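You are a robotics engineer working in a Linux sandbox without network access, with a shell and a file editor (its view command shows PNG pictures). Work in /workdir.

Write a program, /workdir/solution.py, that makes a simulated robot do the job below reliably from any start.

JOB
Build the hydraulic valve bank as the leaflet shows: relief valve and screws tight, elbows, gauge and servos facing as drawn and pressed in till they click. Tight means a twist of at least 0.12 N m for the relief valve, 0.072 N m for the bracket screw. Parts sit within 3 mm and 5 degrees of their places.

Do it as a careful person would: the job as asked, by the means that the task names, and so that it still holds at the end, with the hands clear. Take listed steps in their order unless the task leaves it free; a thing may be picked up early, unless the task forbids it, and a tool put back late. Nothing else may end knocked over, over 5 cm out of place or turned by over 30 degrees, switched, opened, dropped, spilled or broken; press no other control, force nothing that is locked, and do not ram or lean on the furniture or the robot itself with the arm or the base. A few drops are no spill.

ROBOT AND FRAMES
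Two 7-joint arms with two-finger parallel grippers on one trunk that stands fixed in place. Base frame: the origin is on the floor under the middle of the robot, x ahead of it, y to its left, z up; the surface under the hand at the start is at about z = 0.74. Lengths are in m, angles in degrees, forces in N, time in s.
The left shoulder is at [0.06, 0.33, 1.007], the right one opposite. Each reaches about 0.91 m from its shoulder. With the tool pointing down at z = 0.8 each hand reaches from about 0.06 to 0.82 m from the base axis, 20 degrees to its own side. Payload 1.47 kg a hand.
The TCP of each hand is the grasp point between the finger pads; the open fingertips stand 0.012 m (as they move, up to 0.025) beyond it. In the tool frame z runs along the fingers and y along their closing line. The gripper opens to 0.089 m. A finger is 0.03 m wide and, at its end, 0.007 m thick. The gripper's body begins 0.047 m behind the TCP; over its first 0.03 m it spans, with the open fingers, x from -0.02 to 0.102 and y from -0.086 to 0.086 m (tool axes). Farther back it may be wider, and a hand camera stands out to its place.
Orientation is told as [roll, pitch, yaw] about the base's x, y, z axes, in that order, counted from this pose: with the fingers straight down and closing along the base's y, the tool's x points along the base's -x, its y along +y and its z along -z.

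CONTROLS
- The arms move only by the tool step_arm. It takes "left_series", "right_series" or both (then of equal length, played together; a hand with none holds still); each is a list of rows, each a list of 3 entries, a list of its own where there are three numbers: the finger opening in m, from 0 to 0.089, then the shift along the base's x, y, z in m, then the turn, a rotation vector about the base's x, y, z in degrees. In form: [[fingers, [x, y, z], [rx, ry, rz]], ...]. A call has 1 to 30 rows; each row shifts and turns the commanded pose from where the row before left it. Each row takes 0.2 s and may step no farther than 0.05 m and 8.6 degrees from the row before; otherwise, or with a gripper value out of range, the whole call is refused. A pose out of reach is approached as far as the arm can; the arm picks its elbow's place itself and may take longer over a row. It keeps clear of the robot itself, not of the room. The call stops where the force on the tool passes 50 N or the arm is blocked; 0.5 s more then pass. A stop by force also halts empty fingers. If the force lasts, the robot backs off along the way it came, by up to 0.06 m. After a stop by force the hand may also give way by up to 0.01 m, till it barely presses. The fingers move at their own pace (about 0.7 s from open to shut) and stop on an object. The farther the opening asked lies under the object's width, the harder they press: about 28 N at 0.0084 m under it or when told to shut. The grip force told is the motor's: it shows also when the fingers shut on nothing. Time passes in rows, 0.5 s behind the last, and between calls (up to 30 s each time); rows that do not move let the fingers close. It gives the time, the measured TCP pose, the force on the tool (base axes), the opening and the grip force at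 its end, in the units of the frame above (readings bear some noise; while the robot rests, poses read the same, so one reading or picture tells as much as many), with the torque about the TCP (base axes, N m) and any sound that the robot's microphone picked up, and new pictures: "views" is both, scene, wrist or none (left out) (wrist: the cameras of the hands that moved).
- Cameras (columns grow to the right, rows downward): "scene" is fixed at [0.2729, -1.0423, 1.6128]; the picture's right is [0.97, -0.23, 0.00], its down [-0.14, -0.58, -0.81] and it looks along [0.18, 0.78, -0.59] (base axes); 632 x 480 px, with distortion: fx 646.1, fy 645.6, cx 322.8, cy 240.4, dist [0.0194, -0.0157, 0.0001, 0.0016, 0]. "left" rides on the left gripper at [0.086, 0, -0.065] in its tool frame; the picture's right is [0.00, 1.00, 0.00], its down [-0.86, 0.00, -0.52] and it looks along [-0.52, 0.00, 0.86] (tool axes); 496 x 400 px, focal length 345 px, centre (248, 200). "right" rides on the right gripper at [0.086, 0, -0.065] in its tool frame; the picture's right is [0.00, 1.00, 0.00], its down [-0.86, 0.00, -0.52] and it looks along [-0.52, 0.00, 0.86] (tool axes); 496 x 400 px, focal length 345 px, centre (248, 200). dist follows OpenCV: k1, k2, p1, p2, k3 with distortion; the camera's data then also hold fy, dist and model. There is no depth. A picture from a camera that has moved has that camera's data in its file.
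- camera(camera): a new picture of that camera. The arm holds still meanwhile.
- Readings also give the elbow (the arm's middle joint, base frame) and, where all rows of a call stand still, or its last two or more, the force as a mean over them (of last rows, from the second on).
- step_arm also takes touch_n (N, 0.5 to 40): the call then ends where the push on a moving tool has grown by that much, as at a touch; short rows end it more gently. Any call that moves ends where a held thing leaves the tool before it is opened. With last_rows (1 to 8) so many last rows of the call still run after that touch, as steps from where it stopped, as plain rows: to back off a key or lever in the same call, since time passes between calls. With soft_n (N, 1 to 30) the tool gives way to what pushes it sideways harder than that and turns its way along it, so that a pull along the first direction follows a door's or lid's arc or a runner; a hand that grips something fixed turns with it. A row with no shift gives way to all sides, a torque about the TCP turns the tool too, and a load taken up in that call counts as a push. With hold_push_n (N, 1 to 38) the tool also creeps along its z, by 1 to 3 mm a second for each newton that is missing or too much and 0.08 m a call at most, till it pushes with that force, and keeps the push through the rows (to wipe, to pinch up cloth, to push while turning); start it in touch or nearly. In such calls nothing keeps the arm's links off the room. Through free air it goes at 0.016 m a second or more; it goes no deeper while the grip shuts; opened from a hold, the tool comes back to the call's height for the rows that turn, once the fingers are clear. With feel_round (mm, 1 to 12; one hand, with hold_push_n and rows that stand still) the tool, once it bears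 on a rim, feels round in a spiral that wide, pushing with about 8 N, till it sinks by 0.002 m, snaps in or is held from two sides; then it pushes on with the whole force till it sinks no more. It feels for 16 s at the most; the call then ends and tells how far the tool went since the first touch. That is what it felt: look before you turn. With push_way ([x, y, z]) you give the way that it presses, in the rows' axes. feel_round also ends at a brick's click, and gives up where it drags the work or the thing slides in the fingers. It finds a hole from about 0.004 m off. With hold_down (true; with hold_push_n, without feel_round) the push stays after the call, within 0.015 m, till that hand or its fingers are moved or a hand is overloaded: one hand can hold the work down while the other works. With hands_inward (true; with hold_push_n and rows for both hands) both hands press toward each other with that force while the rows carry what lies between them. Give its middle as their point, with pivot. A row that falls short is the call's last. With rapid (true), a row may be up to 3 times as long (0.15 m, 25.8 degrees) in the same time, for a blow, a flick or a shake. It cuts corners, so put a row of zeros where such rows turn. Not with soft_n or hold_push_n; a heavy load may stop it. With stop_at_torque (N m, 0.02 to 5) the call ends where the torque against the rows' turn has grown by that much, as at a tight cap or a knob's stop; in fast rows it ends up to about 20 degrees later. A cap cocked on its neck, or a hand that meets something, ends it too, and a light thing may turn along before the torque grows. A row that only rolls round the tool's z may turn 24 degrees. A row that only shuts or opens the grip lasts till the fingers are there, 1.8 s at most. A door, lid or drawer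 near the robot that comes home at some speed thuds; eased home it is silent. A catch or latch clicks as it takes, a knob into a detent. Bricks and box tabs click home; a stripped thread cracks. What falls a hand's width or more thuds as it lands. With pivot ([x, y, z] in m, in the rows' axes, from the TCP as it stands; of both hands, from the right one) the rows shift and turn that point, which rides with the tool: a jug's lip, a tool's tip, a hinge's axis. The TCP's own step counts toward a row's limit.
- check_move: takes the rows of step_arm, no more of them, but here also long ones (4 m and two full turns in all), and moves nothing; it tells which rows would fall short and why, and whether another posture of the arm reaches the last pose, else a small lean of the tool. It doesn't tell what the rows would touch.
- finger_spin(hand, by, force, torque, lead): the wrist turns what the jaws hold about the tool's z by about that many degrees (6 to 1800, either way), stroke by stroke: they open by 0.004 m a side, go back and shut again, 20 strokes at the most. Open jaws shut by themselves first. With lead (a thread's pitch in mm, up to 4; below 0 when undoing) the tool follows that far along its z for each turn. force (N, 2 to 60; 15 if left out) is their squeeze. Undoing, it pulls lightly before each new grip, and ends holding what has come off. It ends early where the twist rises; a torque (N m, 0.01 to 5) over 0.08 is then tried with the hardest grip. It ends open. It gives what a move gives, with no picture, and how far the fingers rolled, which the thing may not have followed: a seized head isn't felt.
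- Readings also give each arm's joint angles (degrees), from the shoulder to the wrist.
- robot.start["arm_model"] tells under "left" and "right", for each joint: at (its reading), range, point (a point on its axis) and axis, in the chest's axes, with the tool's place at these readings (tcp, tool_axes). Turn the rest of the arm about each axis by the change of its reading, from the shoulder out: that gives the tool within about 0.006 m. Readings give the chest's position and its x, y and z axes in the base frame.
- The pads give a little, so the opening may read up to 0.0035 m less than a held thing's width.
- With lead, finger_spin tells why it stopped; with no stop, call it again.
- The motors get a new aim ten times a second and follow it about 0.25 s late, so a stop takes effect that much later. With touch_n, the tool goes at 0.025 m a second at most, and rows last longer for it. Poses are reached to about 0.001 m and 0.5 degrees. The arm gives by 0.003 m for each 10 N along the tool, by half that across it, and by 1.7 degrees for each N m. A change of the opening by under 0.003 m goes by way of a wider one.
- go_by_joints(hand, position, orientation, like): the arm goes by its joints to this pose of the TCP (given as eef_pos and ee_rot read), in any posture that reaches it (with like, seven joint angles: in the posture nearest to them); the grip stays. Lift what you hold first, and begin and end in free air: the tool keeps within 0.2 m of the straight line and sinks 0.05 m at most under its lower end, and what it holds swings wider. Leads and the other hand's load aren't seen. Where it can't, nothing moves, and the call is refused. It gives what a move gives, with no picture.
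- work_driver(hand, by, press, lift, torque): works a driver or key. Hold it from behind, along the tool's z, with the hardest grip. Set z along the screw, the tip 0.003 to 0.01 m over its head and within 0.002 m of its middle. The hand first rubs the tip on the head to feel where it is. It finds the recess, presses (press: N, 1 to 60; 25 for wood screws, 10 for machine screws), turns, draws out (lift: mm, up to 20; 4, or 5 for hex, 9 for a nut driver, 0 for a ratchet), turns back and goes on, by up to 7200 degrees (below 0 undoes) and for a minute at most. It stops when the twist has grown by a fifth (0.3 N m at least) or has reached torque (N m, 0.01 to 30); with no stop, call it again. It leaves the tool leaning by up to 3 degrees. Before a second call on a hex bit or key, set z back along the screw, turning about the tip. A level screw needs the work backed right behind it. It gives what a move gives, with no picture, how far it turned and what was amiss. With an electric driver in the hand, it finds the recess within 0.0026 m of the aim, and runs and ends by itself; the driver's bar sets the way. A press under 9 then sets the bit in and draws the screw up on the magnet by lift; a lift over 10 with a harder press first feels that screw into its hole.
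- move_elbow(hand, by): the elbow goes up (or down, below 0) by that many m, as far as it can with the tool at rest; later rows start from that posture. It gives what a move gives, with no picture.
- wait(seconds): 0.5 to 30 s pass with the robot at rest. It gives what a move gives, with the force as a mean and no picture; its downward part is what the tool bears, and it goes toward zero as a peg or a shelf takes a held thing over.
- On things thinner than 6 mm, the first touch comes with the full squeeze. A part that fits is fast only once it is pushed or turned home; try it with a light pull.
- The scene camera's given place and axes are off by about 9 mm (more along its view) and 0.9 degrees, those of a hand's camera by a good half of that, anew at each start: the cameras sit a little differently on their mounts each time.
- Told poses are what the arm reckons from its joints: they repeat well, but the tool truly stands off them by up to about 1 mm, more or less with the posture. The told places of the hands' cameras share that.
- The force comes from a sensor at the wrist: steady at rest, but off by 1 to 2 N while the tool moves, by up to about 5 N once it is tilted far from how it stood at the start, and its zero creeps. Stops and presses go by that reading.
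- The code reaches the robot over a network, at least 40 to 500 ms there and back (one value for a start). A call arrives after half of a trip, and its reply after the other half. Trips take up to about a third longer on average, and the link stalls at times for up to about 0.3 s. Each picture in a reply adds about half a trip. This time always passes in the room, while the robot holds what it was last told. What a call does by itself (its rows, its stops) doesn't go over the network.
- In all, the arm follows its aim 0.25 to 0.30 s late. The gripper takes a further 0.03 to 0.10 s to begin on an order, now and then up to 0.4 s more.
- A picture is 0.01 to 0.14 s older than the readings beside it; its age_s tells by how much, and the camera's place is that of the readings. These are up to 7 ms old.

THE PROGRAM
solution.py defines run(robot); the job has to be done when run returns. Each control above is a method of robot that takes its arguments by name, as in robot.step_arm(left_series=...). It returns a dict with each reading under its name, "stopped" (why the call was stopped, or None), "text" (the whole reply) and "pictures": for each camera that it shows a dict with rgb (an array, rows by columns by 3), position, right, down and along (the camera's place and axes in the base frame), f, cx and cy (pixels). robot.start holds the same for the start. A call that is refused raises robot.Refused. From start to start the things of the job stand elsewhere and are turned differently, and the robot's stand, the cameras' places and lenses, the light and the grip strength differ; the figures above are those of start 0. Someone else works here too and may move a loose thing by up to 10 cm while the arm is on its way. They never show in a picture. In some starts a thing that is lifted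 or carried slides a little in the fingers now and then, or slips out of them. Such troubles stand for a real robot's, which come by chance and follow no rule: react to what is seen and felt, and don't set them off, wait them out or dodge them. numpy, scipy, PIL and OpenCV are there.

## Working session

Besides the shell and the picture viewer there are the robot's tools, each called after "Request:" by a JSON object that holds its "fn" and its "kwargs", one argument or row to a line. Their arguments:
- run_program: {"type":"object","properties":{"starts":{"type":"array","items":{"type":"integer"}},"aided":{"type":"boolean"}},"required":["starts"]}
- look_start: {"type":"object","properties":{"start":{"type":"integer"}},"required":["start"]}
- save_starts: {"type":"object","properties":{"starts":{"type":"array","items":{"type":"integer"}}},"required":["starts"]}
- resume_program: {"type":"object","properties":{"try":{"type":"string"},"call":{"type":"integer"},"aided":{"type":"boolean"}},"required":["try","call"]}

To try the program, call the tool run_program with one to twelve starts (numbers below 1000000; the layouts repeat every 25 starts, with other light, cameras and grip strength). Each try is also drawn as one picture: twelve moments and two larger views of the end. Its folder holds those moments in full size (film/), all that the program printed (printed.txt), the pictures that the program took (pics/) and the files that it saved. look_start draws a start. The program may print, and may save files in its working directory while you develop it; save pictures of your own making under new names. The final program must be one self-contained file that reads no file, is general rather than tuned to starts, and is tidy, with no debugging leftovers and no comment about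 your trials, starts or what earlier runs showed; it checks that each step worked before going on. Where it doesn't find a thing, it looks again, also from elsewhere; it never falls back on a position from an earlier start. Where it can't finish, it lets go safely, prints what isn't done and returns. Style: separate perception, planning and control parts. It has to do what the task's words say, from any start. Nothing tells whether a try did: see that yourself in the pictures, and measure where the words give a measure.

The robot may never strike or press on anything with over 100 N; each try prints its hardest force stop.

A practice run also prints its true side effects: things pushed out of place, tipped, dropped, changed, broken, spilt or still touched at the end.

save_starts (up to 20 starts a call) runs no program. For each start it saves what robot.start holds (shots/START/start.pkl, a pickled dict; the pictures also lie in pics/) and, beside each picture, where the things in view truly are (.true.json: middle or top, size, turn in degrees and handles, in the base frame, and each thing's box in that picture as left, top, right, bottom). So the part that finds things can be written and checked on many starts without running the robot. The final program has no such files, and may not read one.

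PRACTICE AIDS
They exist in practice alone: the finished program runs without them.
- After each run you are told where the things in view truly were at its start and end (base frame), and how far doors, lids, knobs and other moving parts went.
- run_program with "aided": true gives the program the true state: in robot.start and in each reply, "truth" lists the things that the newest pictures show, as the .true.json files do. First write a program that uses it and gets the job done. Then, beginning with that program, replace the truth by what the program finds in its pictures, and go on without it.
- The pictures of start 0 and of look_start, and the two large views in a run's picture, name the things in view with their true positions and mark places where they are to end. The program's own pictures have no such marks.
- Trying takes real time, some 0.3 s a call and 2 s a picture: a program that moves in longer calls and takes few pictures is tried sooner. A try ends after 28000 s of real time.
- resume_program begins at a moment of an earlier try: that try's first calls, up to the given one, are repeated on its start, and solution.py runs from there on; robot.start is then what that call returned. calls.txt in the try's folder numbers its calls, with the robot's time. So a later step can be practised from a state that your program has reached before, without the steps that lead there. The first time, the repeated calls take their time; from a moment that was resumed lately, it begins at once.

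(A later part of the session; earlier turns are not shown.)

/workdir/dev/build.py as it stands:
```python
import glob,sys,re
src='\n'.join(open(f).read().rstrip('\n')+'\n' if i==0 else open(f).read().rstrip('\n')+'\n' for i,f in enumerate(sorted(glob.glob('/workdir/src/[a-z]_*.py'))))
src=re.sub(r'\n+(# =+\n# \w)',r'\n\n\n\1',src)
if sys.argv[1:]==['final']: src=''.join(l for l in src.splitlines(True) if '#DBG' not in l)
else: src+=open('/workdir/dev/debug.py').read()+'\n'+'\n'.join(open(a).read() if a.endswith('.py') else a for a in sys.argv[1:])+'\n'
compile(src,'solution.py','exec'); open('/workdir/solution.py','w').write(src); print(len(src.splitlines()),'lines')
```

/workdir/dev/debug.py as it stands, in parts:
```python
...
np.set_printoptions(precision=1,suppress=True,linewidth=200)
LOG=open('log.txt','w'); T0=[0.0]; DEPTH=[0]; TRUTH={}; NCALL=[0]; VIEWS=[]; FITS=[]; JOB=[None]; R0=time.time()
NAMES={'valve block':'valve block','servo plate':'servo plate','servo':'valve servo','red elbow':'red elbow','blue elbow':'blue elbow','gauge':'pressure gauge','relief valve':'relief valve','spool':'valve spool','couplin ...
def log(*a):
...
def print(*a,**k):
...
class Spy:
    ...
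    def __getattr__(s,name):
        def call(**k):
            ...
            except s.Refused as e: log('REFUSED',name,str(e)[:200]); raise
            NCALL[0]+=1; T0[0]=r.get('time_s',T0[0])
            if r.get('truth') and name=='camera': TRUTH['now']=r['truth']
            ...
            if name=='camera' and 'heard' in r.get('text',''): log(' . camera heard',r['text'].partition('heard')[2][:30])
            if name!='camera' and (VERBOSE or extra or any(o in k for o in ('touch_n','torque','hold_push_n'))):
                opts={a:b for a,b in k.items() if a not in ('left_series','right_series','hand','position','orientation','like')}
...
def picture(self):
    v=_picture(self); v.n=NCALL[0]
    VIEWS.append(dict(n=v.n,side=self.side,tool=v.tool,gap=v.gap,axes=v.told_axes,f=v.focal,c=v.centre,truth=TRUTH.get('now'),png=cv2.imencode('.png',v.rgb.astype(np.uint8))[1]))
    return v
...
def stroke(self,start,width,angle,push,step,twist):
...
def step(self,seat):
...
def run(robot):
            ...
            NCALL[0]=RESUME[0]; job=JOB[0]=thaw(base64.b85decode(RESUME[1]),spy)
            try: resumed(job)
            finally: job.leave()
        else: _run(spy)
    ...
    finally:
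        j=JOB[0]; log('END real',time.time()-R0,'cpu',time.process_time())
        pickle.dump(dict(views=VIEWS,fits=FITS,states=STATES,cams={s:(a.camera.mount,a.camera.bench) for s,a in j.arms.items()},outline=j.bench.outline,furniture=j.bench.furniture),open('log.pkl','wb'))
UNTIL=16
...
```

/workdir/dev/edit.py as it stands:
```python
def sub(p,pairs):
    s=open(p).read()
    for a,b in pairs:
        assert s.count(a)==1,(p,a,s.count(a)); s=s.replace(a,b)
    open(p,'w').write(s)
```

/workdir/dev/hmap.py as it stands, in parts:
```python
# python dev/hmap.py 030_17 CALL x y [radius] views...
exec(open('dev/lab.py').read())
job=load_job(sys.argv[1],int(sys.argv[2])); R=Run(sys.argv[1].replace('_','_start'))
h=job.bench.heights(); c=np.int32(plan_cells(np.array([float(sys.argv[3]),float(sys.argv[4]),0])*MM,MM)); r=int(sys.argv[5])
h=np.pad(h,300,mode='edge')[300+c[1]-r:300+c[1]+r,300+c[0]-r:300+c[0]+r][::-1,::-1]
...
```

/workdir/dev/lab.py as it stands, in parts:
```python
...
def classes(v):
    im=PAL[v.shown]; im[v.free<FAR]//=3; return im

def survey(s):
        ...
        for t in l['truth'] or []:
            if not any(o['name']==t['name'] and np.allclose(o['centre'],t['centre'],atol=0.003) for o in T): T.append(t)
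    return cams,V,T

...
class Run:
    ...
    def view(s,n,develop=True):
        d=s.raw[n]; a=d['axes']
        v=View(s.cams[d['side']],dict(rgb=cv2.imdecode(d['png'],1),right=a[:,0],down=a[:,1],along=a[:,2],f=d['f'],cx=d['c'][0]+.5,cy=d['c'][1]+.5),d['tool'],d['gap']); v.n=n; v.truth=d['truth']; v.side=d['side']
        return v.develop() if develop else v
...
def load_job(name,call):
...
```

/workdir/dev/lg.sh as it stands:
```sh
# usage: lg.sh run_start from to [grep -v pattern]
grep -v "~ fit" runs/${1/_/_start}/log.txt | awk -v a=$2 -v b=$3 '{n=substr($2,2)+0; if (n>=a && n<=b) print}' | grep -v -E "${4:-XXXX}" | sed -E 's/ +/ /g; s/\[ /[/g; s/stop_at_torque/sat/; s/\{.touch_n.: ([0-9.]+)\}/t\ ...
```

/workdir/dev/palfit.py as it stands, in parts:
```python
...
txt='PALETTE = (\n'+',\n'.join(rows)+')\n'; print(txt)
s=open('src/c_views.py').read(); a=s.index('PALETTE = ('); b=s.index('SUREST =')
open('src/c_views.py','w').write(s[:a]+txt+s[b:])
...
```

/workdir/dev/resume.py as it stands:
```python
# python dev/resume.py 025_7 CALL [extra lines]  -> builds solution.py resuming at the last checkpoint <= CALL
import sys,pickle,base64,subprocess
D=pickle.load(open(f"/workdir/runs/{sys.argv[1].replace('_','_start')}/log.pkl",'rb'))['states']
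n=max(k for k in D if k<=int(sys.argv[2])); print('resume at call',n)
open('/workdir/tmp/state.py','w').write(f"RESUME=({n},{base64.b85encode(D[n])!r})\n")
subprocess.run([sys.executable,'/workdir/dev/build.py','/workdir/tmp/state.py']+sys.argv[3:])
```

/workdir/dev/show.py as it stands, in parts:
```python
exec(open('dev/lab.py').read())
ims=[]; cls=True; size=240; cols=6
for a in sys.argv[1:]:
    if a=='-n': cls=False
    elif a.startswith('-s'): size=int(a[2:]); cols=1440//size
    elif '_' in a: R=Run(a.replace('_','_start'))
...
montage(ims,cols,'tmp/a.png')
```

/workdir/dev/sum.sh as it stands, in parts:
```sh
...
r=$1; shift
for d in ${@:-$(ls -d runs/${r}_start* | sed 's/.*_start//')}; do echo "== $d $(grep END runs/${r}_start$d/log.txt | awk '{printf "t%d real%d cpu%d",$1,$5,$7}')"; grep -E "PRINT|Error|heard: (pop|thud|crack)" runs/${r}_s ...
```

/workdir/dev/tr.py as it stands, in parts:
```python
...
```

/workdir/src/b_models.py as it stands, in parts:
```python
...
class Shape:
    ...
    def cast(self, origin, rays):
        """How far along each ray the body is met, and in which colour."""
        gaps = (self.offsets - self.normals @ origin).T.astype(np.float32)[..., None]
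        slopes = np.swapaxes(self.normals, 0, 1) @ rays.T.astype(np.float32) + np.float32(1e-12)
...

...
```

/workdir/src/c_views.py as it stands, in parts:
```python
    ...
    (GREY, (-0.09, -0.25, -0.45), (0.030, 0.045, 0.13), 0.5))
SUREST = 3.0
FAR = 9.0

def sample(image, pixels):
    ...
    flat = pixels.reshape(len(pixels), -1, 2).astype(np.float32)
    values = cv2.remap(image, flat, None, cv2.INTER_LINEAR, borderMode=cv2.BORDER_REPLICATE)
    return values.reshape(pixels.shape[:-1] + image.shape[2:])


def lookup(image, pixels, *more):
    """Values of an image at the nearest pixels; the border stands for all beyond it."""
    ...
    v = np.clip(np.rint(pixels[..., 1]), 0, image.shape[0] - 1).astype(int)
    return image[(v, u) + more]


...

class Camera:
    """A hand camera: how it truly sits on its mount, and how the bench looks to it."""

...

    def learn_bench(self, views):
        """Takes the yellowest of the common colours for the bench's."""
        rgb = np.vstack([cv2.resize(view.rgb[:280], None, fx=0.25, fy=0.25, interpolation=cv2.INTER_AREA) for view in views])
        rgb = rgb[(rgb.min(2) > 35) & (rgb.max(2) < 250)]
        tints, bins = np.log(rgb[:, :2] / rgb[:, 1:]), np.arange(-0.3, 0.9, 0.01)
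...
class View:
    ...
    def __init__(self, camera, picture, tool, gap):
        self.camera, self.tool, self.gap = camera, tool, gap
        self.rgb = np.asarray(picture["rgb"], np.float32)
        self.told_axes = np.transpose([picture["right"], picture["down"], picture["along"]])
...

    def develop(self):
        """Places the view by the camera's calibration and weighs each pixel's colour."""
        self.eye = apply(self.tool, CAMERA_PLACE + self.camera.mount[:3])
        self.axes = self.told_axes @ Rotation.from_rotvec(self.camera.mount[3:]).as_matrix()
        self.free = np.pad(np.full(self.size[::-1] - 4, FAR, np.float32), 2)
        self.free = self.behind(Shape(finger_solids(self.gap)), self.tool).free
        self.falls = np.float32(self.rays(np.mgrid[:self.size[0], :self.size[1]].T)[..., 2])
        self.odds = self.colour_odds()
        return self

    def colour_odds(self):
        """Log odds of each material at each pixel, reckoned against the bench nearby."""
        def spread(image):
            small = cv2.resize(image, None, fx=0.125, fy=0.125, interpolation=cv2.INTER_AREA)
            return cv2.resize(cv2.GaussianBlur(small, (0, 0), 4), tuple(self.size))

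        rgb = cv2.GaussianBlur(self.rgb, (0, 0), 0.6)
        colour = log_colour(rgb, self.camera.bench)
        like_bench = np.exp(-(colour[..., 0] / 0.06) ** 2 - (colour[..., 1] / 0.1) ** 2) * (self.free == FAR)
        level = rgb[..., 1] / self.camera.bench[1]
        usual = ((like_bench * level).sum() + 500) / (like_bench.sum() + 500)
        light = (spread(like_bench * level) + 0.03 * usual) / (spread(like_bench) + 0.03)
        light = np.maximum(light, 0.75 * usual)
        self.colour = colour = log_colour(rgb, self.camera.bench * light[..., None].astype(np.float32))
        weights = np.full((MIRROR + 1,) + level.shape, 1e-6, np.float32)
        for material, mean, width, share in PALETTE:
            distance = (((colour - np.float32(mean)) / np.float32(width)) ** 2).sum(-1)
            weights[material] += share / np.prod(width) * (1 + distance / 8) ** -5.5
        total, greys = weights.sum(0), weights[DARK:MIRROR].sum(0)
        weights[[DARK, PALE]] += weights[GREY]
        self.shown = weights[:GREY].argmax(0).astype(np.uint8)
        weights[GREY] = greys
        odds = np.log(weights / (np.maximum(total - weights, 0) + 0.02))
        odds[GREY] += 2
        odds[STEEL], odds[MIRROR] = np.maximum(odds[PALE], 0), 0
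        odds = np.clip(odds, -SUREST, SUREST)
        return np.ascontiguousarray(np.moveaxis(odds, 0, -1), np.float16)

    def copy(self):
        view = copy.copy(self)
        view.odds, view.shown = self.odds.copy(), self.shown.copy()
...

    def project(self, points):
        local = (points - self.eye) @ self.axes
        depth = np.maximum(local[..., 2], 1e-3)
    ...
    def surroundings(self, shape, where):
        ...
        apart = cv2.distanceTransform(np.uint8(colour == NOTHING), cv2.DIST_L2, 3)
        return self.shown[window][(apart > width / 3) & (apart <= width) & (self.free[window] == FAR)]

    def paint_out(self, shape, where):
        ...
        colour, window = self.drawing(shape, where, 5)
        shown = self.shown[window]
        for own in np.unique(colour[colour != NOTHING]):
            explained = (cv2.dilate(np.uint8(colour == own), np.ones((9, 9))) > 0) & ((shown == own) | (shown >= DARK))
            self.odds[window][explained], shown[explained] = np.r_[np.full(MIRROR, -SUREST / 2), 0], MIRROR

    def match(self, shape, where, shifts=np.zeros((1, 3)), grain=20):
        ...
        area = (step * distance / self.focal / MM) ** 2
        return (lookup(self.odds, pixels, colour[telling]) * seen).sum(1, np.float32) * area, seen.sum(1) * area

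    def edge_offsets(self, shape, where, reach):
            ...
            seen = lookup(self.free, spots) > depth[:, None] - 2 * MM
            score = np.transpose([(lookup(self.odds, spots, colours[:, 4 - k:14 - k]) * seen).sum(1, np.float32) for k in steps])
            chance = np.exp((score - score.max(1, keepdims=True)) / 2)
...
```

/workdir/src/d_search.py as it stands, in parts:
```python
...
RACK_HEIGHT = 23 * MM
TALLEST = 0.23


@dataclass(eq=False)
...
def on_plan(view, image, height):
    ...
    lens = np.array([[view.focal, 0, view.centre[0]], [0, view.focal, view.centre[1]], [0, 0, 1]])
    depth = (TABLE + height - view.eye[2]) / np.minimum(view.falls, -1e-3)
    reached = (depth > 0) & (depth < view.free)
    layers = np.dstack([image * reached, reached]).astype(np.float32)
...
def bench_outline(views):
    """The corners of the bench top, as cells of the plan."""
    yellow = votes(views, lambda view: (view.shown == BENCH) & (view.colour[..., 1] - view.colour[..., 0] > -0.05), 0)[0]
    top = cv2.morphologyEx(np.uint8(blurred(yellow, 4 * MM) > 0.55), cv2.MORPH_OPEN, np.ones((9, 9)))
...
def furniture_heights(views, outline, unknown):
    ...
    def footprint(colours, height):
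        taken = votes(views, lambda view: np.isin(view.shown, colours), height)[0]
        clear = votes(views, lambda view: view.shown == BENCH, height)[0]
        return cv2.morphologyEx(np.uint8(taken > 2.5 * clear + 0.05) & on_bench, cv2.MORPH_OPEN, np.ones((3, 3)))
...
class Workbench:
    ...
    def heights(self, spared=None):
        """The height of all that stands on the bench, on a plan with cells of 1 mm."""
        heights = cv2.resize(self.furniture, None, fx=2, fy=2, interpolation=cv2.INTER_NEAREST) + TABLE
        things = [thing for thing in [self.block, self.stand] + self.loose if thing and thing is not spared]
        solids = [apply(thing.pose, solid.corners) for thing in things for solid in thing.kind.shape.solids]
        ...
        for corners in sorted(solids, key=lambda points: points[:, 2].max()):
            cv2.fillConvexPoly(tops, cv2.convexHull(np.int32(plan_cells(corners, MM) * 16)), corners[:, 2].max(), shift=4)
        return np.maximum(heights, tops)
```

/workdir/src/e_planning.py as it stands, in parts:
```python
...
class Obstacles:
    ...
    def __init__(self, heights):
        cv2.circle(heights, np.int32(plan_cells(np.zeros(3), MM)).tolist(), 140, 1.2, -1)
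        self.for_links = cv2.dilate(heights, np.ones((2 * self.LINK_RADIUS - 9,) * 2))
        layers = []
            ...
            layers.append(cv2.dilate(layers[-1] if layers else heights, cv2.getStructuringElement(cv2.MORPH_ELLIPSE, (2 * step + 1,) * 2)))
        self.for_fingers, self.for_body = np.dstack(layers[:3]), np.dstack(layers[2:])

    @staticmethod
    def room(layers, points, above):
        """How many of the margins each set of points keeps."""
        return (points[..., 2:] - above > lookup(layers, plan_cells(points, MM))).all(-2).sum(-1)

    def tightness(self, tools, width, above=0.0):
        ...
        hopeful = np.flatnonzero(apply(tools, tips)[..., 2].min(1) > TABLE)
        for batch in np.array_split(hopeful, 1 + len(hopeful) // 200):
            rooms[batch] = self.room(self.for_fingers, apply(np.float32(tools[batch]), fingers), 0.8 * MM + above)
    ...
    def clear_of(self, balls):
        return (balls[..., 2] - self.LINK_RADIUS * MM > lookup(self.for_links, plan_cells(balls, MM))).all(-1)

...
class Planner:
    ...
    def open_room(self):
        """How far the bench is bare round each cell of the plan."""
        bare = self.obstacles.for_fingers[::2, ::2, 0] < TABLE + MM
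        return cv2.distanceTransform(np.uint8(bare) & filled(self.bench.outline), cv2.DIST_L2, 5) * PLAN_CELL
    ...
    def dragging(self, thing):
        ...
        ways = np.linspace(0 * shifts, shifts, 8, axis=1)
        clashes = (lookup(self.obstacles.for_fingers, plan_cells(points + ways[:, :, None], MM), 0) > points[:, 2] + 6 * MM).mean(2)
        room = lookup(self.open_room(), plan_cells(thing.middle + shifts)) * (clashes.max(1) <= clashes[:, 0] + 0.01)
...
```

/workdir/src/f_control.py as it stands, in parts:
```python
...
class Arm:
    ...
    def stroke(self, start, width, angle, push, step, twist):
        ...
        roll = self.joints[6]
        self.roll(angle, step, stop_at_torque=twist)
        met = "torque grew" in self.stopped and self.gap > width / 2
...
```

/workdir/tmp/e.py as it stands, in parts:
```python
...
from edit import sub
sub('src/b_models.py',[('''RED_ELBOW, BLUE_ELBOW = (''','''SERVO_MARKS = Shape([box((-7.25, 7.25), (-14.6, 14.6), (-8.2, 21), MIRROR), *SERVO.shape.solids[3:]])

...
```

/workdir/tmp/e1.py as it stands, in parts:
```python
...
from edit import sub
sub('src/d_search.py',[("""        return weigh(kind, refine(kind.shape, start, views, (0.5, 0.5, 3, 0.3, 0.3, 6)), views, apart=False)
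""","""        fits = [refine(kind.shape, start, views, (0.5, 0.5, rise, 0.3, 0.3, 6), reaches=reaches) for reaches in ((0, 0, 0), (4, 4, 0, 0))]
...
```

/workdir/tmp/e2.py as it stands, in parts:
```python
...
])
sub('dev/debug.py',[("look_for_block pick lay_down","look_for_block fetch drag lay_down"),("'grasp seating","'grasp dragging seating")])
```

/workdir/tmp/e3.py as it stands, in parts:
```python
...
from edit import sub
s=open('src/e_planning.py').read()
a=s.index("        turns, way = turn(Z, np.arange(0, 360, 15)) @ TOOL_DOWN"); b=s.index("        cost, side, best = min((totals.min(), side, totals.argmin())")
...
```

```bash
cd /workdir && ls runs/035_start7/pics | head -8; grep -n -E "fill bracket|fasten bracket|STROKE|TWIST|torque grew" runs/035_start23/log.txt | sed -E 's/ +/ /g; s/stop_at_torque/sat/' | cut -c1-190 | head -50
```

```text
000_left.json
000_left.png
000_right.json
000_right.png
000_scene.json
000_scene.png
012_right.json
012_right.png
105: 248.3 #127 . step {'sat': 0.08} [629.7 16.2 794.2] f [ 0.1 -0.6 1.2] tz-0.11 gap22.7 g20.9 j7 -60.2 stopped in row 6 (right hand): the torque grew by the amount asked; the commanded pos
106: 252.6 #131 STROKE 0.08 True [('valve b', 8.0, 0.767), ('relief ', -61.0, 0.767)]
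107: 257.1 #134 . step {'sat': 0.16} [630.1 15.3 794.6] f [ 0.2 -0.5 1. ] tz-0.16 gap22.4 g20.8 j7 -119.1 stopped in row 3 (right hand): the torque grew by the amount asked; the commanded po
108: 260.6 #138 STROKE 0.16 True [('valve b', 7.0, 0.767), ('relief ', -62.0, 0.767)]
656:1003.1 #534 fill bracket screw 1
699:1058.4 #565 fasten bracket screw 1 -200
709:1209.0 #642 . step {'sat': 0.0425} [537.3 53.3 824.5] f [-0.1 -0.3 0.5] tz0.0 gap8.8 g20.8 j7 -107.5 stopped in row 3 (right hand): the torque grew by the amount asked; the commanded pos
710:1212.6 #646 STROKE 0.0425 True [('valve b', 7.0, 0.767), ('bracket', 120.0, 0.748)]
711:1231.0 #654 STROKE 0.085 False [('valve b', 8.0, 0.767), ('bracket', 120.0, 0.748)]
712:1249.3 #662 STROKE 0.085 False [('valve b', 7.0, 0.767), ('bracket', 120.0, 0.748)]
713:1265.0 #670 STROKE 0.085 False [('valve b', 7.0, 0.767), ('bracket', 120.0, 0.748)]
714:1282.4 #678 STROKE 0.085 False [('valve b', 7.0, 0.767), ('bracket', 120.0, 0.748)]
720:1284.7 #680 fasten bracket screw 1 -200
732:1317.4 #703 . step {'sat': 0.0425} [535.3 53.6 824.5] f [-0.9 -0.7 1.1] tz0.0 gap8.8 g20.7 j7 -129.8 stopped in row 2 (right hand): the torque grew by the amount asked; the commanded pos
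733:1320.8 #707 STROKE 0.0425 True [('valve b', 7.0, 0.767), ('bracket', 120.0, 0.748)]
734:1338.2 #715 STROKE 0.085 False [('valve b', 7.0, 0.767), ('bracket', 120.0, 0.748)]
735:1355.8 #723 STROKE 0.085 False [('valve b', 7.0, 0.767), ('bracket', 120.0, 0.748)]
737:1367.6 #730 STROKE 0.085 False [('valve b', 7.0, 0.767), ('bracket', 120.0, 0.748)]
739:1377.3 #737 STROKE 0.085 False [('valve b', 7.0, 0.767), ('bracket', 120.0, 0.748)]
745:1379.5 #739 fasten bracket screw 1 -200
757:1411.7 #762 . step {'sat': 0.0425} [537.6 52.1 824.6] f [ 0.3 -0.6 0.4] tz0.01 gap8.8 g21.3 j7 -126.5 stopped in row 2 (right hand): the torque grew by the amount asked; the commanded po
758:1415.2 #766 STROKE 0.0425 True [('valve b', 7.0, 0.767), ('bracket', 120.0, 0.748)]
759:1434.5 #774 STROKE 0.085 False [('valve b', 7.0, 0.767), ('bracket', 120.0, 0.748)]
760:1452.4 #782 STROKE 0.085 False [('valve b', 7.0, 0.767), ('bracket', 120.0, 0.748)]
761:1468.5 #790 STROKE 0.085 False [('valve b', 7.0, 0.767), ('bracket', 120.0, 0.748)]
762:1484.4 #798 STROKE 0.085 False [('valve b', 7.0, 0.767), ('bracket', 120.0, 0.748)]
768:1486.7 #800 fasten bracket screw 1 -200
780:1512.5 #818 . step {'sat': 0.0425} [536.3 54. 824.4] f [ 0. -1.3 0. ] tz0.0 gap8.8 g21.4 j7 -127.9 stopped in row 2 (right hand): the torque grew by the amount asked; the commanded pose 
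781:1516.0 #822 STROKE 0.0425 True [('valve b', 7.0, 0.767), ('bracket', 120.0, 0.748)]
782:1536.3 #830 STROKE 0.085 False [('valve b', 7.0, 0.767), ('bracket', 120.0, 0.748)]
783:1553.7 #838 STROKE 0.085 False [('valve b', 7.0, 0.767), ('bracket', 120.0, 0.748)]
784:1569.2 #846 STROKE 0.085 False [('valve b', 7.0, 0.767), ('bracket', 120.0, 0.748)]
786:1581.5 #853 STROKE 0.085 False [('valve b', 7.0, 0.767), ('bracket', 120.0, 0.748)]
792:1583.7 #855 fasten bracket screw 1 -200
806:1626.1 #885 . step {'sat': 0.0425} [535.9 53. 823.6] f [0.4 0.1 0.8] tz0.01 gap8.8 g20.5 j7 -126.6 stopped in row 2 (right hand): the torque grew by the amount asked; the commanded pose 
807:1629.6 #889 STROKE 0.0425 True [('valve b', 7.0, 0.767), ('bracket', 120.0, 0.748)]
808:1648.7 #897 STROKE 0.085 False [('valve b', 7.0, 0.767), ('bracket', 120.0, 0.748)]
810:1662.7 #904 STROKE 0.085 False [('valve b', 7.0, 0.767), ('bracket', 120.0, 0.748)]
811:1679.7 #912 STROKE 0.085 False [('valve b', 7.0, 0.767), ('bracket', 120.0, 0.748)]
812:1695.3 #920 STROKE 0.085 False [('valve b', 7.0, 0.767), ('bracket', 120.0, 0.748)]
818:1697.7 #922 fasten bracket screw 1 -200
838:1791.0 #993 . step {'sat': 0.0425} [535.5 54.8 824.3] f [ 0.6 -0.7 -0.1] tz-0.01 gap8.8 g20.9 j7 -105.5 stopped in row 2 (right hand): the torque grew by the amount asked; the commanded 
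839:1794.7 #997 STROKE 0.0425 True [('valve b', 7.0, 0.767), ('bracket', 120.0, 0.748)]
840:1813.1 #1005 STROKE 0.085 False [('valve b', 7.0, 0.767), ('bracket', 120.0, 0.748)]
842:1827.2 #1012 STROKE 0.085 False [('valve b', 7.0, 0.767), ('bracket', 120.0, 0.748)]
844:1841.4 #1019 STROKE 0.085 False [('valve b', 7.0, 0.767), ('bracket', 120.0, 0.748)]
846:1851.6 #1026 STROKE 0.085 False [('valve b', 7.0, 0.767), ('bracket', 120.0, 0.748)]
852:1853.8 #1028 fasten bracket screw 1 -200
862:1871.4 #1039 . step {'sat': 0.0425} [534.9 54.1 824.5] f [-0.3 -1.7 0.8] tz0.0 gap8.8 g21.5 j7 -129.7 stopped in row 2 (right hand): the torque grew by the amount asked; the commanded po
863:1874.9 #1043 STROKE 0.0425 True [('valve b', 7.0, 0.767), ('bracket', 120.0, 0.748)]
```

```bash
cd /workdir && cp -r src /tmp/src_before_mem && cat > tmp/e4.py <<'EOF'
import sys; sys.path.insert(0,'dev')
from edit import sub
sub('src/b_models.py',[("""        gaps = (self.offsets - self.normals @ origin)""","""        if len(rays) * self.offsets.size > 1e6:
            return tuple(map(np.concatenate, zip(*(self.cast(origin, half) for half in np.array_split(rays, 2)))))
        gaps = (self.offsets - self.normals @ origin)""")])
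s=open('src/c_views.py').read()
a=s.index("    def develop(self):"); b=s.index("    def project(self, points):\n        local = (points - self.eye)")
s=s[:a]+'''    def develop(self):
        """Places the view by the camera's calibration, and gives each pixel its row in a table of tints."""
        self.eye = apply(self.tool, CAMERA_PLACE + self.camera.mount[:3])
        self.axes = self.told_axes @ Rotation.from_rotvec(self.camera.mount[3:]).as_matrix()
        self.free = np.pad(np.full(self.size[::-1] - 4, FAR, np.float32), 2)
        self.free = self.behind(Shape(finger_solids(self.gap)), self.tool).free
        tints = self.tints().reshape(-1, 3)
        _, first, rows = np.unique(np.rint(tints / TINT_STEPS) @ [1, 1e3, 1e6], return_index=True, return_inverse=True)
        self.rows = rows.reshape(self.size[::-1]).astype(np.min_scalar_type(len(first)))
        odds, materials = material_odds(tints[first])
        # The last row is for pixels that are explained already.
        self.odds = np.vstack([odds, np.r_[np.full(MIRROR, -SUREST / 2), 0]]).astype(np.float16)
        self.materials = np.uint8(np.r_[materials, MIRROR])
        self.yellow = np.r_[tints[first, 1] - tints[first, 0] > -0.05, False]
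        return self

    def tints(self):
        """The colour of each pixel, reckoned against the bench nearby."""
        def spread(image):
            small = cv2.resize(image, None, fx=0.125, fy=0.125, interpolation=cv2.INTER_AREA)
            return cv2.resize(cv2.GaussianBlur(small, (0, 0), 4), tuple(self.size))

        rgb = cv2.GaussianBlur(np.float32(self.rgb), (0, 0), 0.6)
        colour = log_colour(rgb, self.camera.bench)
        like_bench = np.exp(-(colour[..., 0] / 0.06) ** 2 - (colour[..., 1] / 0.1) ** 2) * (self.free == FAR)
        level = rgb[..., 1] / self.camera.bench[1]
        usual = ((like_bench * level).sum() + 500) / (like_bench.sum() + 500)
        light = (spread(like_bench * level) + 0.03 * usual) / (spread(like_bench) + 0.03)
        return log_colour(rgb, self.camera.bench * np.float32(np.maximum(light, 0.75 * usual))[..., None])

    def copy(self):
        view = copy.copy(self)
        view.rows = self.rows.copy()
        return view

    def shows(self, materials):
        return np.isin(self.materials, materials)[self.rows]

    def chance(self, colour):
        return (1 / (1 + np.exp(-1.5 * np.float32(self.odds[:, colour]))))[self.rows]

    def odds_at(self, pixels, colours):
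        return self.odds[lookup(self.rows, pixels), colours]

'''+s[b:]
s=s.replace('''class Camera:
''','''def material_odds(tints):
    """For each tint, the log odds of each material, and the likeliest material."""
    weights = np.full((MIRROR + 1, len(tints)), 1e-6)
    for material, mean, width, share in PALETTE:
        weights[material] += share / np.prod(width) * (1 + (((tints - mean) / width) ** 2).sum(-1) / 8) ** -5.5
    total, greys = weights.sum(0), weights[DARK:MIRROR].sum(0)
    weights[[DARK, PALE]] += weights[GREY]
    likeliest = weights[:GREY].argmax(0)
    weights[GREY] = greys
    odds = np.log(weights / (np.maximum(total - weights, 0) + 0.02))
    odds[GREY] += 2
    odds[STEEL], odds[MIRROR] = np.maximum(odds[PALE], 0), 0
    return np.clip(odds.T, -SUREST, SUREST), likeliest


class Camera:
''')
open('src/c_views.py','w').write(s)
sub('src/c_views.py',[
("SUREST = 3.0\n","TINT_STEPS = (0.008, 0.016, 0.05)\nSUREST = 3.0\n"),
("    values = cv2.remap(image, flat,","    values = cv2.remap(np.float32(image), flat,"),
("""        rgb = np.vstack([cv2.resize(view.rgb[:280], None, fx=0.25, fy=0.25, interpolation=cv2.INTER_AREA) for view in views])
""","""        rgb = cv2.resize(np.vstack([view.rgb[:280] for view in views]).astype(np.float32), None, None, 0.25, 0.25, cv2.INTER_AREA)
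"""),
("""        self.rgb = np.asarray(picture["rgb"], np.float32)""","""        self.rgb = np.asarray(picture["rgb"], np.uint8)"""),
("        return self.shown[window][(apart","        return self.materials[self.rows[window]][(apart"),
("""        shown = self.shown[window]
        for own in np.unique(colour[colour != NOTHING]):
            explained = (cv2.dilate(np.uint8(colour == own), np.ones((9, 9))) > 0) & ((shown == own) | (shown >= DARK))
            self.odds[window][explained], shown[explained] = np.r_[np.full(MIRROR, -SUREST / 2), 0], MIRROR
""","""        shown = self.materials[self.rows[window]]
        for own in np.unique(colour[colour != NOTHING]):
            near = cv2.dilate(np.uint8(colour == own), np.ones((9, 9))) > 0
            self.rows[window][near & ((shown == own) | (shown >= DARK))] = len(self.materials) - 1
"""),
("(lookup(self.odds, pixels, colour[telling]) * seen)","(self.odds_at(pixels, colour[telling]) * seen)"),
("(lookup(self.odds, spots, colours[:, 4 - k:14 - k]) * seen)","(self.odds_at(spots, colours[:, 4 - k:14 - k]) * seen)"),
])
sub('src/d_search.py',[
("    depth = (TABLE + height - view.eye[2]) / np.minimum(view.falls, -1e-3)\n",
"""    across, down = ((np.arange(view.size[i]) - view.centre[i]) / view.focal * view.axes[2, i] for i in (0, 1))
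    depth = (TABLE + height - view.eye[2]) / np.minimum(across + down[:, None] + view.axes[2, 2], -1e-3)
"""),
("(view.shown == BENCH) & (view.colour[..., 1] - view.colour[..., 0] > -0.05)","view.shows(BENCH) & view.yellow[view.rows]"),
("np.isin(view.shown, colours)","view.shows(colours)"),
("lambda view: view.shown == BENCH","lambda view: view.shows(BENCH)"),
("""        \"\"\"The height of all that stands on the bench, on a plan with cells of 1 mm.\"\"\"
        heights = cv2.resize(self.furniture, None, fx=2, fy=2, interpolation=cv2.INTER_NEAREST) + TABLE
""","""        \"\"\"How many steps high all is that stands on the bench, on a plan with cells of 1 mm.\"\"\"
        heights = cv2.resize(np.uint16(self.furniture / STEP), None, fx=2, fy=2, interpolation=cv2.INTER_NEAREST)
"""),
("""            cv2.fillConvexPoly(tops, cv2.convexHull(np.int32(plan_cells(corners, MM) * 16)), corners[:, 2].max(), shift=4)""",
"""            top = (corners[:, 2].max() - TABLE) / STEP
            cv2.fillConvexPoly(tops, cv2.convexHull(np.int32(plan_cells(corners, MM) * 16)), top, shift=4)"""),
("TALLEST = 0.23\n","TALLEST = 0.23\nSTEP = 0.1 * MM\n"),
])
sub('src/e_planning.py',[
("140, 1.2, -1)","140, 0.46 / STEP, -1)"),
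("""        self.for_fingers, self.for_body = np.dstack(layers[:3]), np.dstack(layers[2:])

    @staticmethod
    def room(layers, points, above):
        \"\"\"How many of the margins each set of points keeps.\"\"\"
        return (points[..., 2:] - above > lookup(layers, plan_cells(points, MM))).all(-2).sum(-1)
""","""        layers = np.dstack(layers)
        self.for_fingers, self.for_body = layers[..., :3], layers[..., 2:]

    @staticmethod
    def clearances(layers, points):
        \"\"\"How far points are over each layer.\"\"\"
        return points[..., 2:] - TABLE - lookup(layers, plan_cells(points, MM)) * np.float32(STEP)

    def room(self, layers, points, above):
        \"\"\"How many of the margins each set of points keeps.\"\"\"
        return (self.clearances(layers, points).min(-2) > above).sum(-1)
"""),
("np.ones((2 * self.LINK_RADIUS - 9,) * 2))","np.ones((2 * self.LINK_RADIUS - 9,) * 2))[..., None]"),
("        return (balls[..., 2] - self.LINK_RADIUS * MM > lookup(self.for_links, plan_cells(balls, MM))).all(-1)","        return self.room(self.for_links, balls, self.LINK_RADIUS * MM) > 0"),
("1 + len(hopeful) // 200","1 + len(hopeful) // 50"),
("self.obstacles.for_fingers[::2, ::2, 0] < TABLE + MM","self.obstacles.for_fingers[::2, ::2, 0] < MM / STEP"),
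("(lookup(self.obstacles.for_fingers, plan_cells(points + ways[:, :, None], MM), 0) > points[:, 2] + 6 * MM).mean(2)",
 "(self.obstacles.clearances(self.obstacles.for_fingers, points + ways[:, :, None])[..., 0] < -6 * MM).mean(2)"),
])
sub('src/c_views.py',[("def lookup(image, pixels, *more):","def lookup(image, pixels):"),("    return image[(v, u) + more]","    return image[v, u]")])
sub('dev/lab.py',[("PAL[v.shown]","PAL[v.materials[v.rows]]"),("rgb=cv2.imdecode(d['png'],1),right","rgb=cv2.imdecode(d['png'],1) if 'png' in d else cv2.imread(glob.glob(f\"{s.dir}/pics/{n:03d}_{d['side']}.png\")[0])[...,::-1].copy(),right")])
sub('dev/debug.py',[(",png=cv2.imencode('.png',v.rgb.astype(np.uint8))[1])",")"),
("log('END real',time.time()-R0,'cpu',time.process_time())","log('END real',time.time()-R0,'cpu',time.process_time(),'MB',__import__('resource').getrusage(0).ru_maxrss//1024)"),
("if not any","if not any") if 0 else ("any(o in k for o in ('touch_n','torque','hold_push_n'))","any(o in k for o in ('touch_n','torque','hold_push_n')) or (k.get('stop_at_torque',0)>.06)")])
sub('dev/hmap.py',[("h=job.bench.heights();","h=job.bench.heights()*STEP+TABLE;")])
sub('dev/sum.sh',[('"t%d real%d cpu%d",$1,$5,$7','"t%d real%d cpu%d MB%d",$1,$5,$7,$9')])
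EOF
python tmp/e4.py; cat >> tmp/t3.py <<'EOF'
print([(t.kind.name[:5],round(t.merit,2)) for t in b.loose], [len(v.materials) for v in V])
job=load_job('035_7',800); print(rss()); t=time.time(); p=job.planner(); print(rss(),time.time()-t)
seat=next_seat(job.bench); part=parts_for(seat,job.bench)[0]; p=job.planner(part); t=time.time(); p.grasp(part,seat,'left'); print(seat.name,rss(),time.time()-t)
R=Run('035_start7'); n=sorted(R.raw)[20]; a=cv2.imdecode(R.raw[n]['png'],1); b=cv2.imread(glob.glob(f"{R.dir}/pics/{n:03d}_*.png")[0])[...,::-1]; print(n,abs(a.astype(int)-b).max())
EOF
python tmp/t3.py; grep -o "~ fit [0-9]* ([^)]*) [a-z ]*m0\.[5-9][0-9]" runs/030_start8/log.txt | head -24 | awk '{printf "%s %s, ",$(NF-1),$NF}'
```

```text
(106, 106)
24 (173, 174)
20 (242, 233)
(271, 263) 29.123718976974487
[('servo', np.float64(0.74)), ('servo', np.float64(0.83)), ('servo', np.float64(0.82)), ('servo', np.float64(0.8)), ('red e', np.float64(0.71)), ('blue ', np.float64(0.58)), ('coupl', np.float64(0.82)), ('coupl', np.float64(0.81)), ('coupl', np.float64(0.81)), ('relie', np.float64(0.9)), ('gauge', np.float64(0.71)), ('spool', np.float64(0.88)), ('spool', np.float64(0.86)), ('spool', np.float64(0.85)), ('brack', np.float64(0.63)), ('brack', np.float64(0.54))] [16071, 15519, 19526, 21863, 19045, 11720, 22529, 13334, 9025, 12093, 10347, 10107, 12893, 15523, 8964, 5919, 15931, 5207, 3630, 5445]
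(291, 251)
(291, 271) 0.03279709815979004
servo 3 (310, 292) 1.3950390815734863
51 252
block m0.93, stand m0.58, plate m0.74, servo m0.82, servo m0.83, servo m0.78, elbow m0.69, elbow m0.56, coupling m0.81, coupling m0.82, coupling m0.80, valve m0.89, gauge m0.84, spool m0.88, spool m0.85, spool m0.85, screw m0.68, screw m0.54, elbow m0.84, elbow m0.85, elbow m0.73, elbow m0.82, gauge m0.84, plate m0.74, 
```

```bash
cd /workdir && cat > tmp/t4.py <<'EOF'
exec(open('dev/lab.py').read())
R=Run('035_start7'); ns=sorted(R.raw); fs=sorted(glob.glob(R.dir+'/pics/*.png'))
print(ns[:8],len(ns),[os.path.basename(f) for f in fs[:12]],len(fs),ns[-3:],fs[-3:])
for k in (0,20,-1):
    a=cv2.imdecode(R.raw[ns[k]]['png'],1); b=cv2.imread(fs[k+3 if k>=0 else k])[...,::-1]; print(a.shape,b.shape,abs(a.astype(int)-b).mean())
EOF
python tmp/t4.py; head -14 runs/035_start7/calls.txt | cut -c1-100
```

```text
[9, 11, 13, 14, 16, 18, 20, 22] 189 ['000_left.png', '000_right.png', '000_scene.png', '012_right.png', '014_right.png', '016_right.png', '017_right.png', '020_right.png', '023_right.png', '025_right.png', '028_right.png', '030_right.png'] 208 [975, 977, 985] ['/workdir/runs/035_start7/pics/984_left.png', '/workdir/runs/035_start7/pics/987_left.png', '/workdir/runs/035_start7/pics/994_left.png']
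(400, 496, 3) (400, 496, 3) 0.0
(400, 496, 3) (400, 496, 3) 0.0
(400, 496, 3) (400, 496, 3) 35.38436155913978
1 1.8 s step_arm
2 3.1 s step_arm
3 7.2 s go_by_joints
4 8.7 s step_arm
5 12.7 s go_by_joints
6 14.1 s step_arm
7 16.1 s go_by_joints
8 17.8 s step_arm
9 18.8 s camera
10 20.3 s step_arm
11 20.6 s camera
12 22.4 s step_arm
13 22.8 s camera
14 23.8 s camera
```

```bash
cd /workdir && cat > tmp/e5.py <<'EOF'
import sys; sys.path.insert(0,'dev')
from edit import sub
sub('dev/lab.py',[("""cv2.imdecode(d['png'],1) if 'png' in d else cv2.imread(glob.glob(f"{s.dir}/pics/{n:03d}_{d['side']}.png")[0])[...,::-1].copy()""","""cv2.imdecode(d['png'],1) if 'png' in d else cv2.imread(sorted(glob.glob(f"{s.dir}/pics/*.png"),key=lambda f:int(os.path.basename(f).split('_')[0]))[d['k']-1-s.D['npic']])[...,::-1].copy()""")])
sub('dev/debug.py',[("truth=TRUTH.get('now'))","truth=TRUTH.get('now'),k=NPIC[0])"),("NCALL=[0];","NCALL=[0]; NPIC=[0];"),("            NCALL[0]+=1;","            NPIC[0]+=name=='camera'; NCALL[0]+=1;"),("dict(views=VIEWS,","dict(npic=NPIC[0],views=VIEWS,")])
EOF
python tmp/e5.py
cat > tmp/x1.py <<'EOF'
VERBOSE=True
def resumed(job):
    seat=next_seat(job.bench); arm=job.arm; robot=job.robot
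    def truth(tag):
        robot.camera(camera=arm.side); log('TRUTH',tag,[(t['name'][:7],t['yaw'],t['centre']) for t in TRUTH['now'] if t['name'] in ('valve block','bracket screw')])
    def screw_in(self,width,angle,fitting):
        self.set_fingers(width + PLAY); self.touch_down(3); self.rise(1.1 * MM); start=self.tool
        def show_truth(tag):
            self.rise(0.06); truth(tag); self.move(start)
        show_truth('begin')
        # slip torque in steps
        self.set_fingers(0)
        for k in range(8): self.roll(-8,3,stop_at_torque=0.3)
        self.set_fingers(width+PLAY); self.roll(64); self.move(start); show_truth('after slip')
        for tw in (0.06,0.07,0.075,0.08):
            log('met',tw,self.stroke(start,width,-70,0,2,tw))
        # loosen a little, then spin with force 60
        self.set_fingers(0); self.roll(40,6); self.set_fingers(width+PLAY); self.roll(-40); self.move(start); show_truth('loosened')
        self.note(robot.finger_spin(hand=self.side,by=90,force=60,torque=0.09),True); self.opening=self.gap; self.set_fingers(width+PLAY+2*MM); self.move(start); show_truth('spun')
        # press on top
        self.rise(0.012); self.set_fingers(0); self.move(shifted(start,12*MM*Z)); top=self.tool
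        for f in (20,30,38):
            self.touch_down(5); self.steps((0,0,0),(0,0,0),8,hold_push_n=f)
            for k in range(6): self.roll(-8,3,hold_push_n=f)
            self.rise(0.01); self.roll(48); self.rise(0.05); self.set_fingers(0.03); truth(f'pressed {f}'); self.set_fingers(0); self.move(top)
        raise SystemError('done')
    Arm.screw_in=screw_in
    job.step(seat)
EOF
python dev/resume.py 035_23 679 tmp/x1.py
```

```text
2185 lines
resume at call 679
```

Request:
{"fn": "resume_program", "kwargs": {
  "try": "035_start23",
  "call": 679,
  "aided": true
}}

```text
start 23: the program ran to its end; ended at 1289 s after 4 calls; force stops 0; side effects: none; picture: runs/036_start23/film.png
truly, at the start (base frame, m): valve block middle [0.604, 0.042, 0.767], turned 8.0 degrees; valve spool middle [0.523, 0.12, 0.756], turned -17.0 degrees; shaft coupling middle [0.783, 0.383, 0.748], turned -128.0 degrees; valve spool middle [0.764, 0.267, 0.756], turned 46.0 degrees; shaft coupling middle [0.612, 0.157, 0.748], turned -97.0 degrees; valve spool middle [0.531, 0.173, 0.756], turned -119.0 degrees; shaft coupling middle [0.572, 0.403, 0.748], turned 5.0 degrees; servo plate middle [0.79, 0.045, 0.754], turned -79.0 degrees; valve servo middle [0.639, 0.407, 0.747], turned 150.0 degrees; valve servo middle [0.812, 0.207, 0.747], turned -138.0 degrees; valve servo middle [0.752, 0.331, 0.757], turned -87.0 degrees; red elbow middle [0.622, -0.073, 0.746], turned -4.0 degrees; blue elbow middle [0.515, -0.062, 0.746], turned -120.0 degrees; pressure gauge middle [0.827, -0.073, 0.754], turned -39.0 degrees; relief valve middle [0.591, -0.288, 0.754], turned 46.0 degrees; bracket screw middle [0.521, -0.163, 0.748], turned 120.0 degrees
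truly, at the end (base frame, m): valve block middle [0.605, 0.04, 0.767], turned 7.0 degrees; valve spool middle [0.568, 0.046, 0.761], turned 153.0 degrees; shaft coupling middle [0.64, 0.054, 0.78], turned 83.0 degrees; valve spool middle [0.64, 0.054, 0.761], turned -163.0 degrees; shaft coupling middle [0.568, 0.046, 0.78], turned 38.0 degrees; valve spool middle [0.604, 0.05, 0.761], turned -101.0 degrees; shaft coupling middle [0.604, 0.05, 0.78], turned 98.0 degrees; servo plate middle [0.603, 0.058, 0.794], turned 6.0 degrees; valve servo middle [0.639, 0.407, 0.747], turned 150.0 degrees; valve servo middle [0.812, 0.207, 0.747], turned -138.0 degrees; valve servo middle [0.752, 0.331, 0.757], turned -87.0 degrees; red elbow middle [0.548, 0.0, 0.766], turned 7.0 degrees; blue elbow middle [0.669, 0.014, 0.766], turned 6.0 degrees; pressure gauge middle [0.587, 0.01, 0.766], turned 7.0 degrees; relief valve middle [0.629, 0.014, 0.767], turned -63.0 degrees; bracket screw middle [0.521, -0.163, 0.748], turned 120.0 degrees
Not done: bracket screw 1, bracket screw 2, servo 1, servo 2, servo 3
ution.py", line 1907, in check
    angle = self.find_placed(seat, views) if steep else None
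            ~~~~~~~~~~~~~~~~^^^^^^^^^^^^^
  File "solution.py", line 2068, in g
    try: r=f(self,*a,**k)
           ~^^^^^^^^^^^^^
  File "solution.py", line 1893, in find_placed
    self.follow_block([view.behind(seat.kind.shape, self.placed.pose) for view in views])
    ~~~~~~~~~~~~~~~~~^^^^^^^^^^^^^^^^^^^^^^^^^^^^^^^^^^^^^^^^^^^^^^^^^^^^^^^^^^^^^^^^^^^^
  File "solution.py", line 1783, in follow_block
    raise Mishap("the block is not where it was")
<run_path>.Mishap: the block is not where it was
```

```bash
cd /workdir; W=200 bash dev/lg.sh 036_23 0 9999 | head; W=200 bash dev/lg.sh 035_23 676 682; sed -n '675,684p' runs/035_start23/calls.txt
```

```text
 0.0 #679 check bracket screw 1
 0.0 #680 ~ follow 0 (v680) valve block m0.01 [615.3 6.6 762.1] yaw6.6 up[0 -1 100] e[7.1 -5.1] tyaw7.0
 0.0 #680 park
 0.0 #680 travel right [369.6 -594. 1049.9] tilt31 q[-41 -37 0 148 0 38 0] 0.06
1283.2 #681 . step [535.8 53.7 870. ] f [0.1 -0.4 -0.5] tz-0.01 gap66.4 g0.0 j7 -174.4 
1286.4 #682 . go_b [582.8 -339.4 1004.8] f [0.1 -0.4 0.5] tz0.0 gap66.4 g0.0 j7 -66.5 
1288.6 #683 . go_b [368.8 -594.4 1050.1] f [0.7 -0.7 0.8] tz-0.01 gap66.4 g0.1 j7 0.7 
1288.6 #683 PRINT Not done: bracket screw 1, bracket screw 2, servo 1, servo 2, servo 3
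1288.6 #683 Traceback (most recent call last):
 File "solution.py", line 2144, in run
1282.4 #678 STROKE 0.085 False [('valve b', 7.0, 0.767), ('bracket', 120.0, 0.748)]
1284.7 #679 check bracket screw 1
1284.7 #680 ~ follow 172 (v680) valve block m0.87 [609.1 11.4 760.1] yaw7.0 up[0 -2 100] e[-0.4 -0.4] tyaw7.0
1284.7 #680 ~ seated 173 (v680) bracket screw m0.69 [536.2 53. 795.9] yaw7.4 up[0 0 100] e[15.2 216. 43.9] tyaw120.0 tilt0
1284.7 #680 off [-0.3 -0.3 -0.2]
1284.7 #680 = find_placed -0.4259 
1284.7 #680 fasten bracket screw 1 -200
1284.7 #680 = last_grip (right [536.2 53. 823.4] tilt0 q[39 36 0 91 0 53 -134], hold w9 slant0 [0. -0. 27.3], -200) 
1284.7 #680 travel right [536.2 53. 868.4] tilt0 q[39 33 0 89 0 59 -134] 0.009
1287.1 #682 ~ follow 174 (v682) valve block m0.86 [608.9 11.4 760.8] yaw7.0 up[0 -1 100] e[-0.6 -0.3] tyaw7.0
1287.1 #682 ~ seated 175 (v682) bracket screw m0.67 [535.8 53.1 796.6] yaw7.2 up[0 0 100] e[14.8 216.1 44.6] tyaw120.0 tilt0
1287.1 #682 off [-0.4 -0.2 -0.3]
1287.1 #682 = find_placed -0.1914 
675 1279.2 s step_arm
676 1281.1 s step_arm
677 1282.4 s step_arm
678 1282.8 s camera
679 1284.7 s step_arm
680 1285.0 s camera
681 1287.1 s go_by_joints
682 1287.5 s camera
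683 1290.3 s step_arm
684 1293.0 s step_arm
```

```bash
cd /workdir && ls runs/036_start23/pics | tail -4; python dev/show.py 036_23 0 035_23 172 -s360
```

```text
738_right.json
738_right.png
```

View /workdir/tmp/a.png

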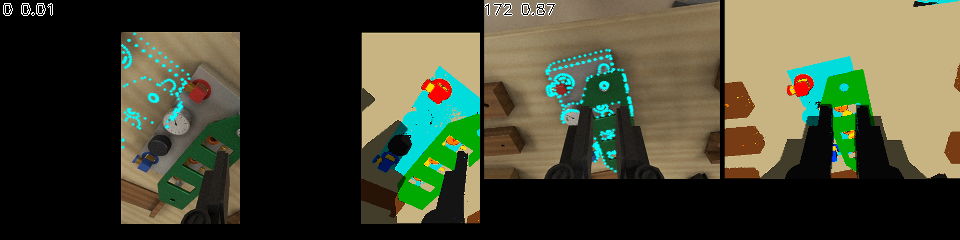

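```bash
cd /workdir && python - <<'EOF'
import sys; sys.path.insert(0,'dev')
from edit import sub
sub('dev/debug.py',[("            try: resumed(job)\n","            for a in job.arms.values(): a.note(robot.start,True)\n            try: resumed(job)\n")])
EOF
python dev/resume.py 035_23 679 tmp/x1.py
```

```text
2186 lines
resume at call 679
```

Request:
{"fn": "resume_program", "kwargs": {
  "try": "035_start23",
  "call": 679,
  "aided": true
}}

```text
start 23: the program ran to its end; ended at 1300 s after 12 calls; force stops 0; side effects: none; picture: runs/037_start23/film.png
truly, at the start (base frame, m): valve block middle [0.604, 0.042, 0.767], turned 8.0 degrees; valve spool middle [0.523, 0.12, 0.756], turned -17.0 degrees; shaft coupling middle [0.783, 0.383, 0.748], turned -128.0 degrees; valve spool middle [0.764, 0.267, 0.756], turned 46.0 degrees; shaft coupling middle [0.612, 0.157, 0.748], turned -97.0 degrees; valve spool middle [0.531, 0.173, 0.756], turned -119.0 degrees; shaft coupling middle [0.572, 0.403, 0.748], turned 5.0 degrees; servo plate middle [0.79, 0.045, 0.754], turned -79.0 degrees; valve servo middle [0.639, 0.407, 0.747], turned 150.0 degrees; valve servo middle [0.812, 0.207, 0.747], turned -138.0 degrees; valve servo middle [0.752, 0.331, 0.757], turned -87.0 degrees; red elbow middle [0.622, -0.073, 0.746], turned -4.0 degrees; blue elbow middle [0.515, -0.062, 0.746], turned -120.0 degrees; pressure gauge middle [0.827, -0.073, 0.754], turned -39.0 degrees; relief valve middle [0.591, -0.288, 0.754], turned 46.0 degrees; bracket screw middle [0.521, -0.163, 0.748], turned 120.0 degrees
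truly, at the end (base frame, m): valve block middle [0.605, 0.04, 0.767], turned 7.0 degrees; shaft coupling middle [0.639, 0.054, 0.78], turned 83.0 degrees; shaft coupling middle [0.568, 0.046, 0.78], turned 38.0 degrees; shaft coupling middle [0.603, 0.05, 0.78], turned 98.0 degrees; servo plate middle [0.603, 0.058, 0.794], turned 6.0 degrees; valve servo middle [0.639, 0.407, 0.747], turned 150.0 degrees; valve servo middle [0.812, 0.207, 0.747], turned -138.0 degrees; valve servo middle [0.752, 0.331, 0.757], turned -87.0 degrees; red elbow middle [0.548, 0.001, 0.766], turned 7.0 degrees; blue elbow middle [0.669, 0.014, 0.766], turned 6.0 degrees; pressure gauge middle [0.587, 0.01, 0.766], turned 7.0 degrees; relief valve middle [0.629, 0.014, 0.767], turned -63.0 degrees; bracket screw middle [0.521, -0.163, 0.748], turned 120.0 degrees; bracket screw middle [0.536, 0.054, 0.794], turned 1.0 degrees; lifting magnet middle [0.57, -0.625, 0.762], turned -90.0 degrees; quick coupler middle [0.571, -0.524, 0.756], turned -100.0 degrees
Not done: bracket screw 1, bracket screw 2, servo 1, servo 2, servo 3
          ~^^^^^^^^^^^^^
  File "solution.py", line 1924, in check
    self.fasten(seat, -200 if fitting.twist else angle * fitting.swivels)
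    ~~~~~~~~~~~^^^^^^^^^^^^^^^^^^^^^^^^^^^^^^^^^^^^^^^^^^^^^^^^^^^^^^^^^^
  File "solution.py", line 2068, in g
    try: r=f(self,*a,**k)
           ~^^^^^^^^^^^^^
  File "solution.py", line 1945, in fasten
    arm.take(target(), hold)
    ~~~~~~~~^^^^^^^^^^^^^^^^
  File "solution.py", line 1637, in take
    raise Mishap(f"the fingers did not shut squarely on the {part.kind.name}")
<run_path>.Mishap: the fingers did not shut squarely on the bracket screw
```

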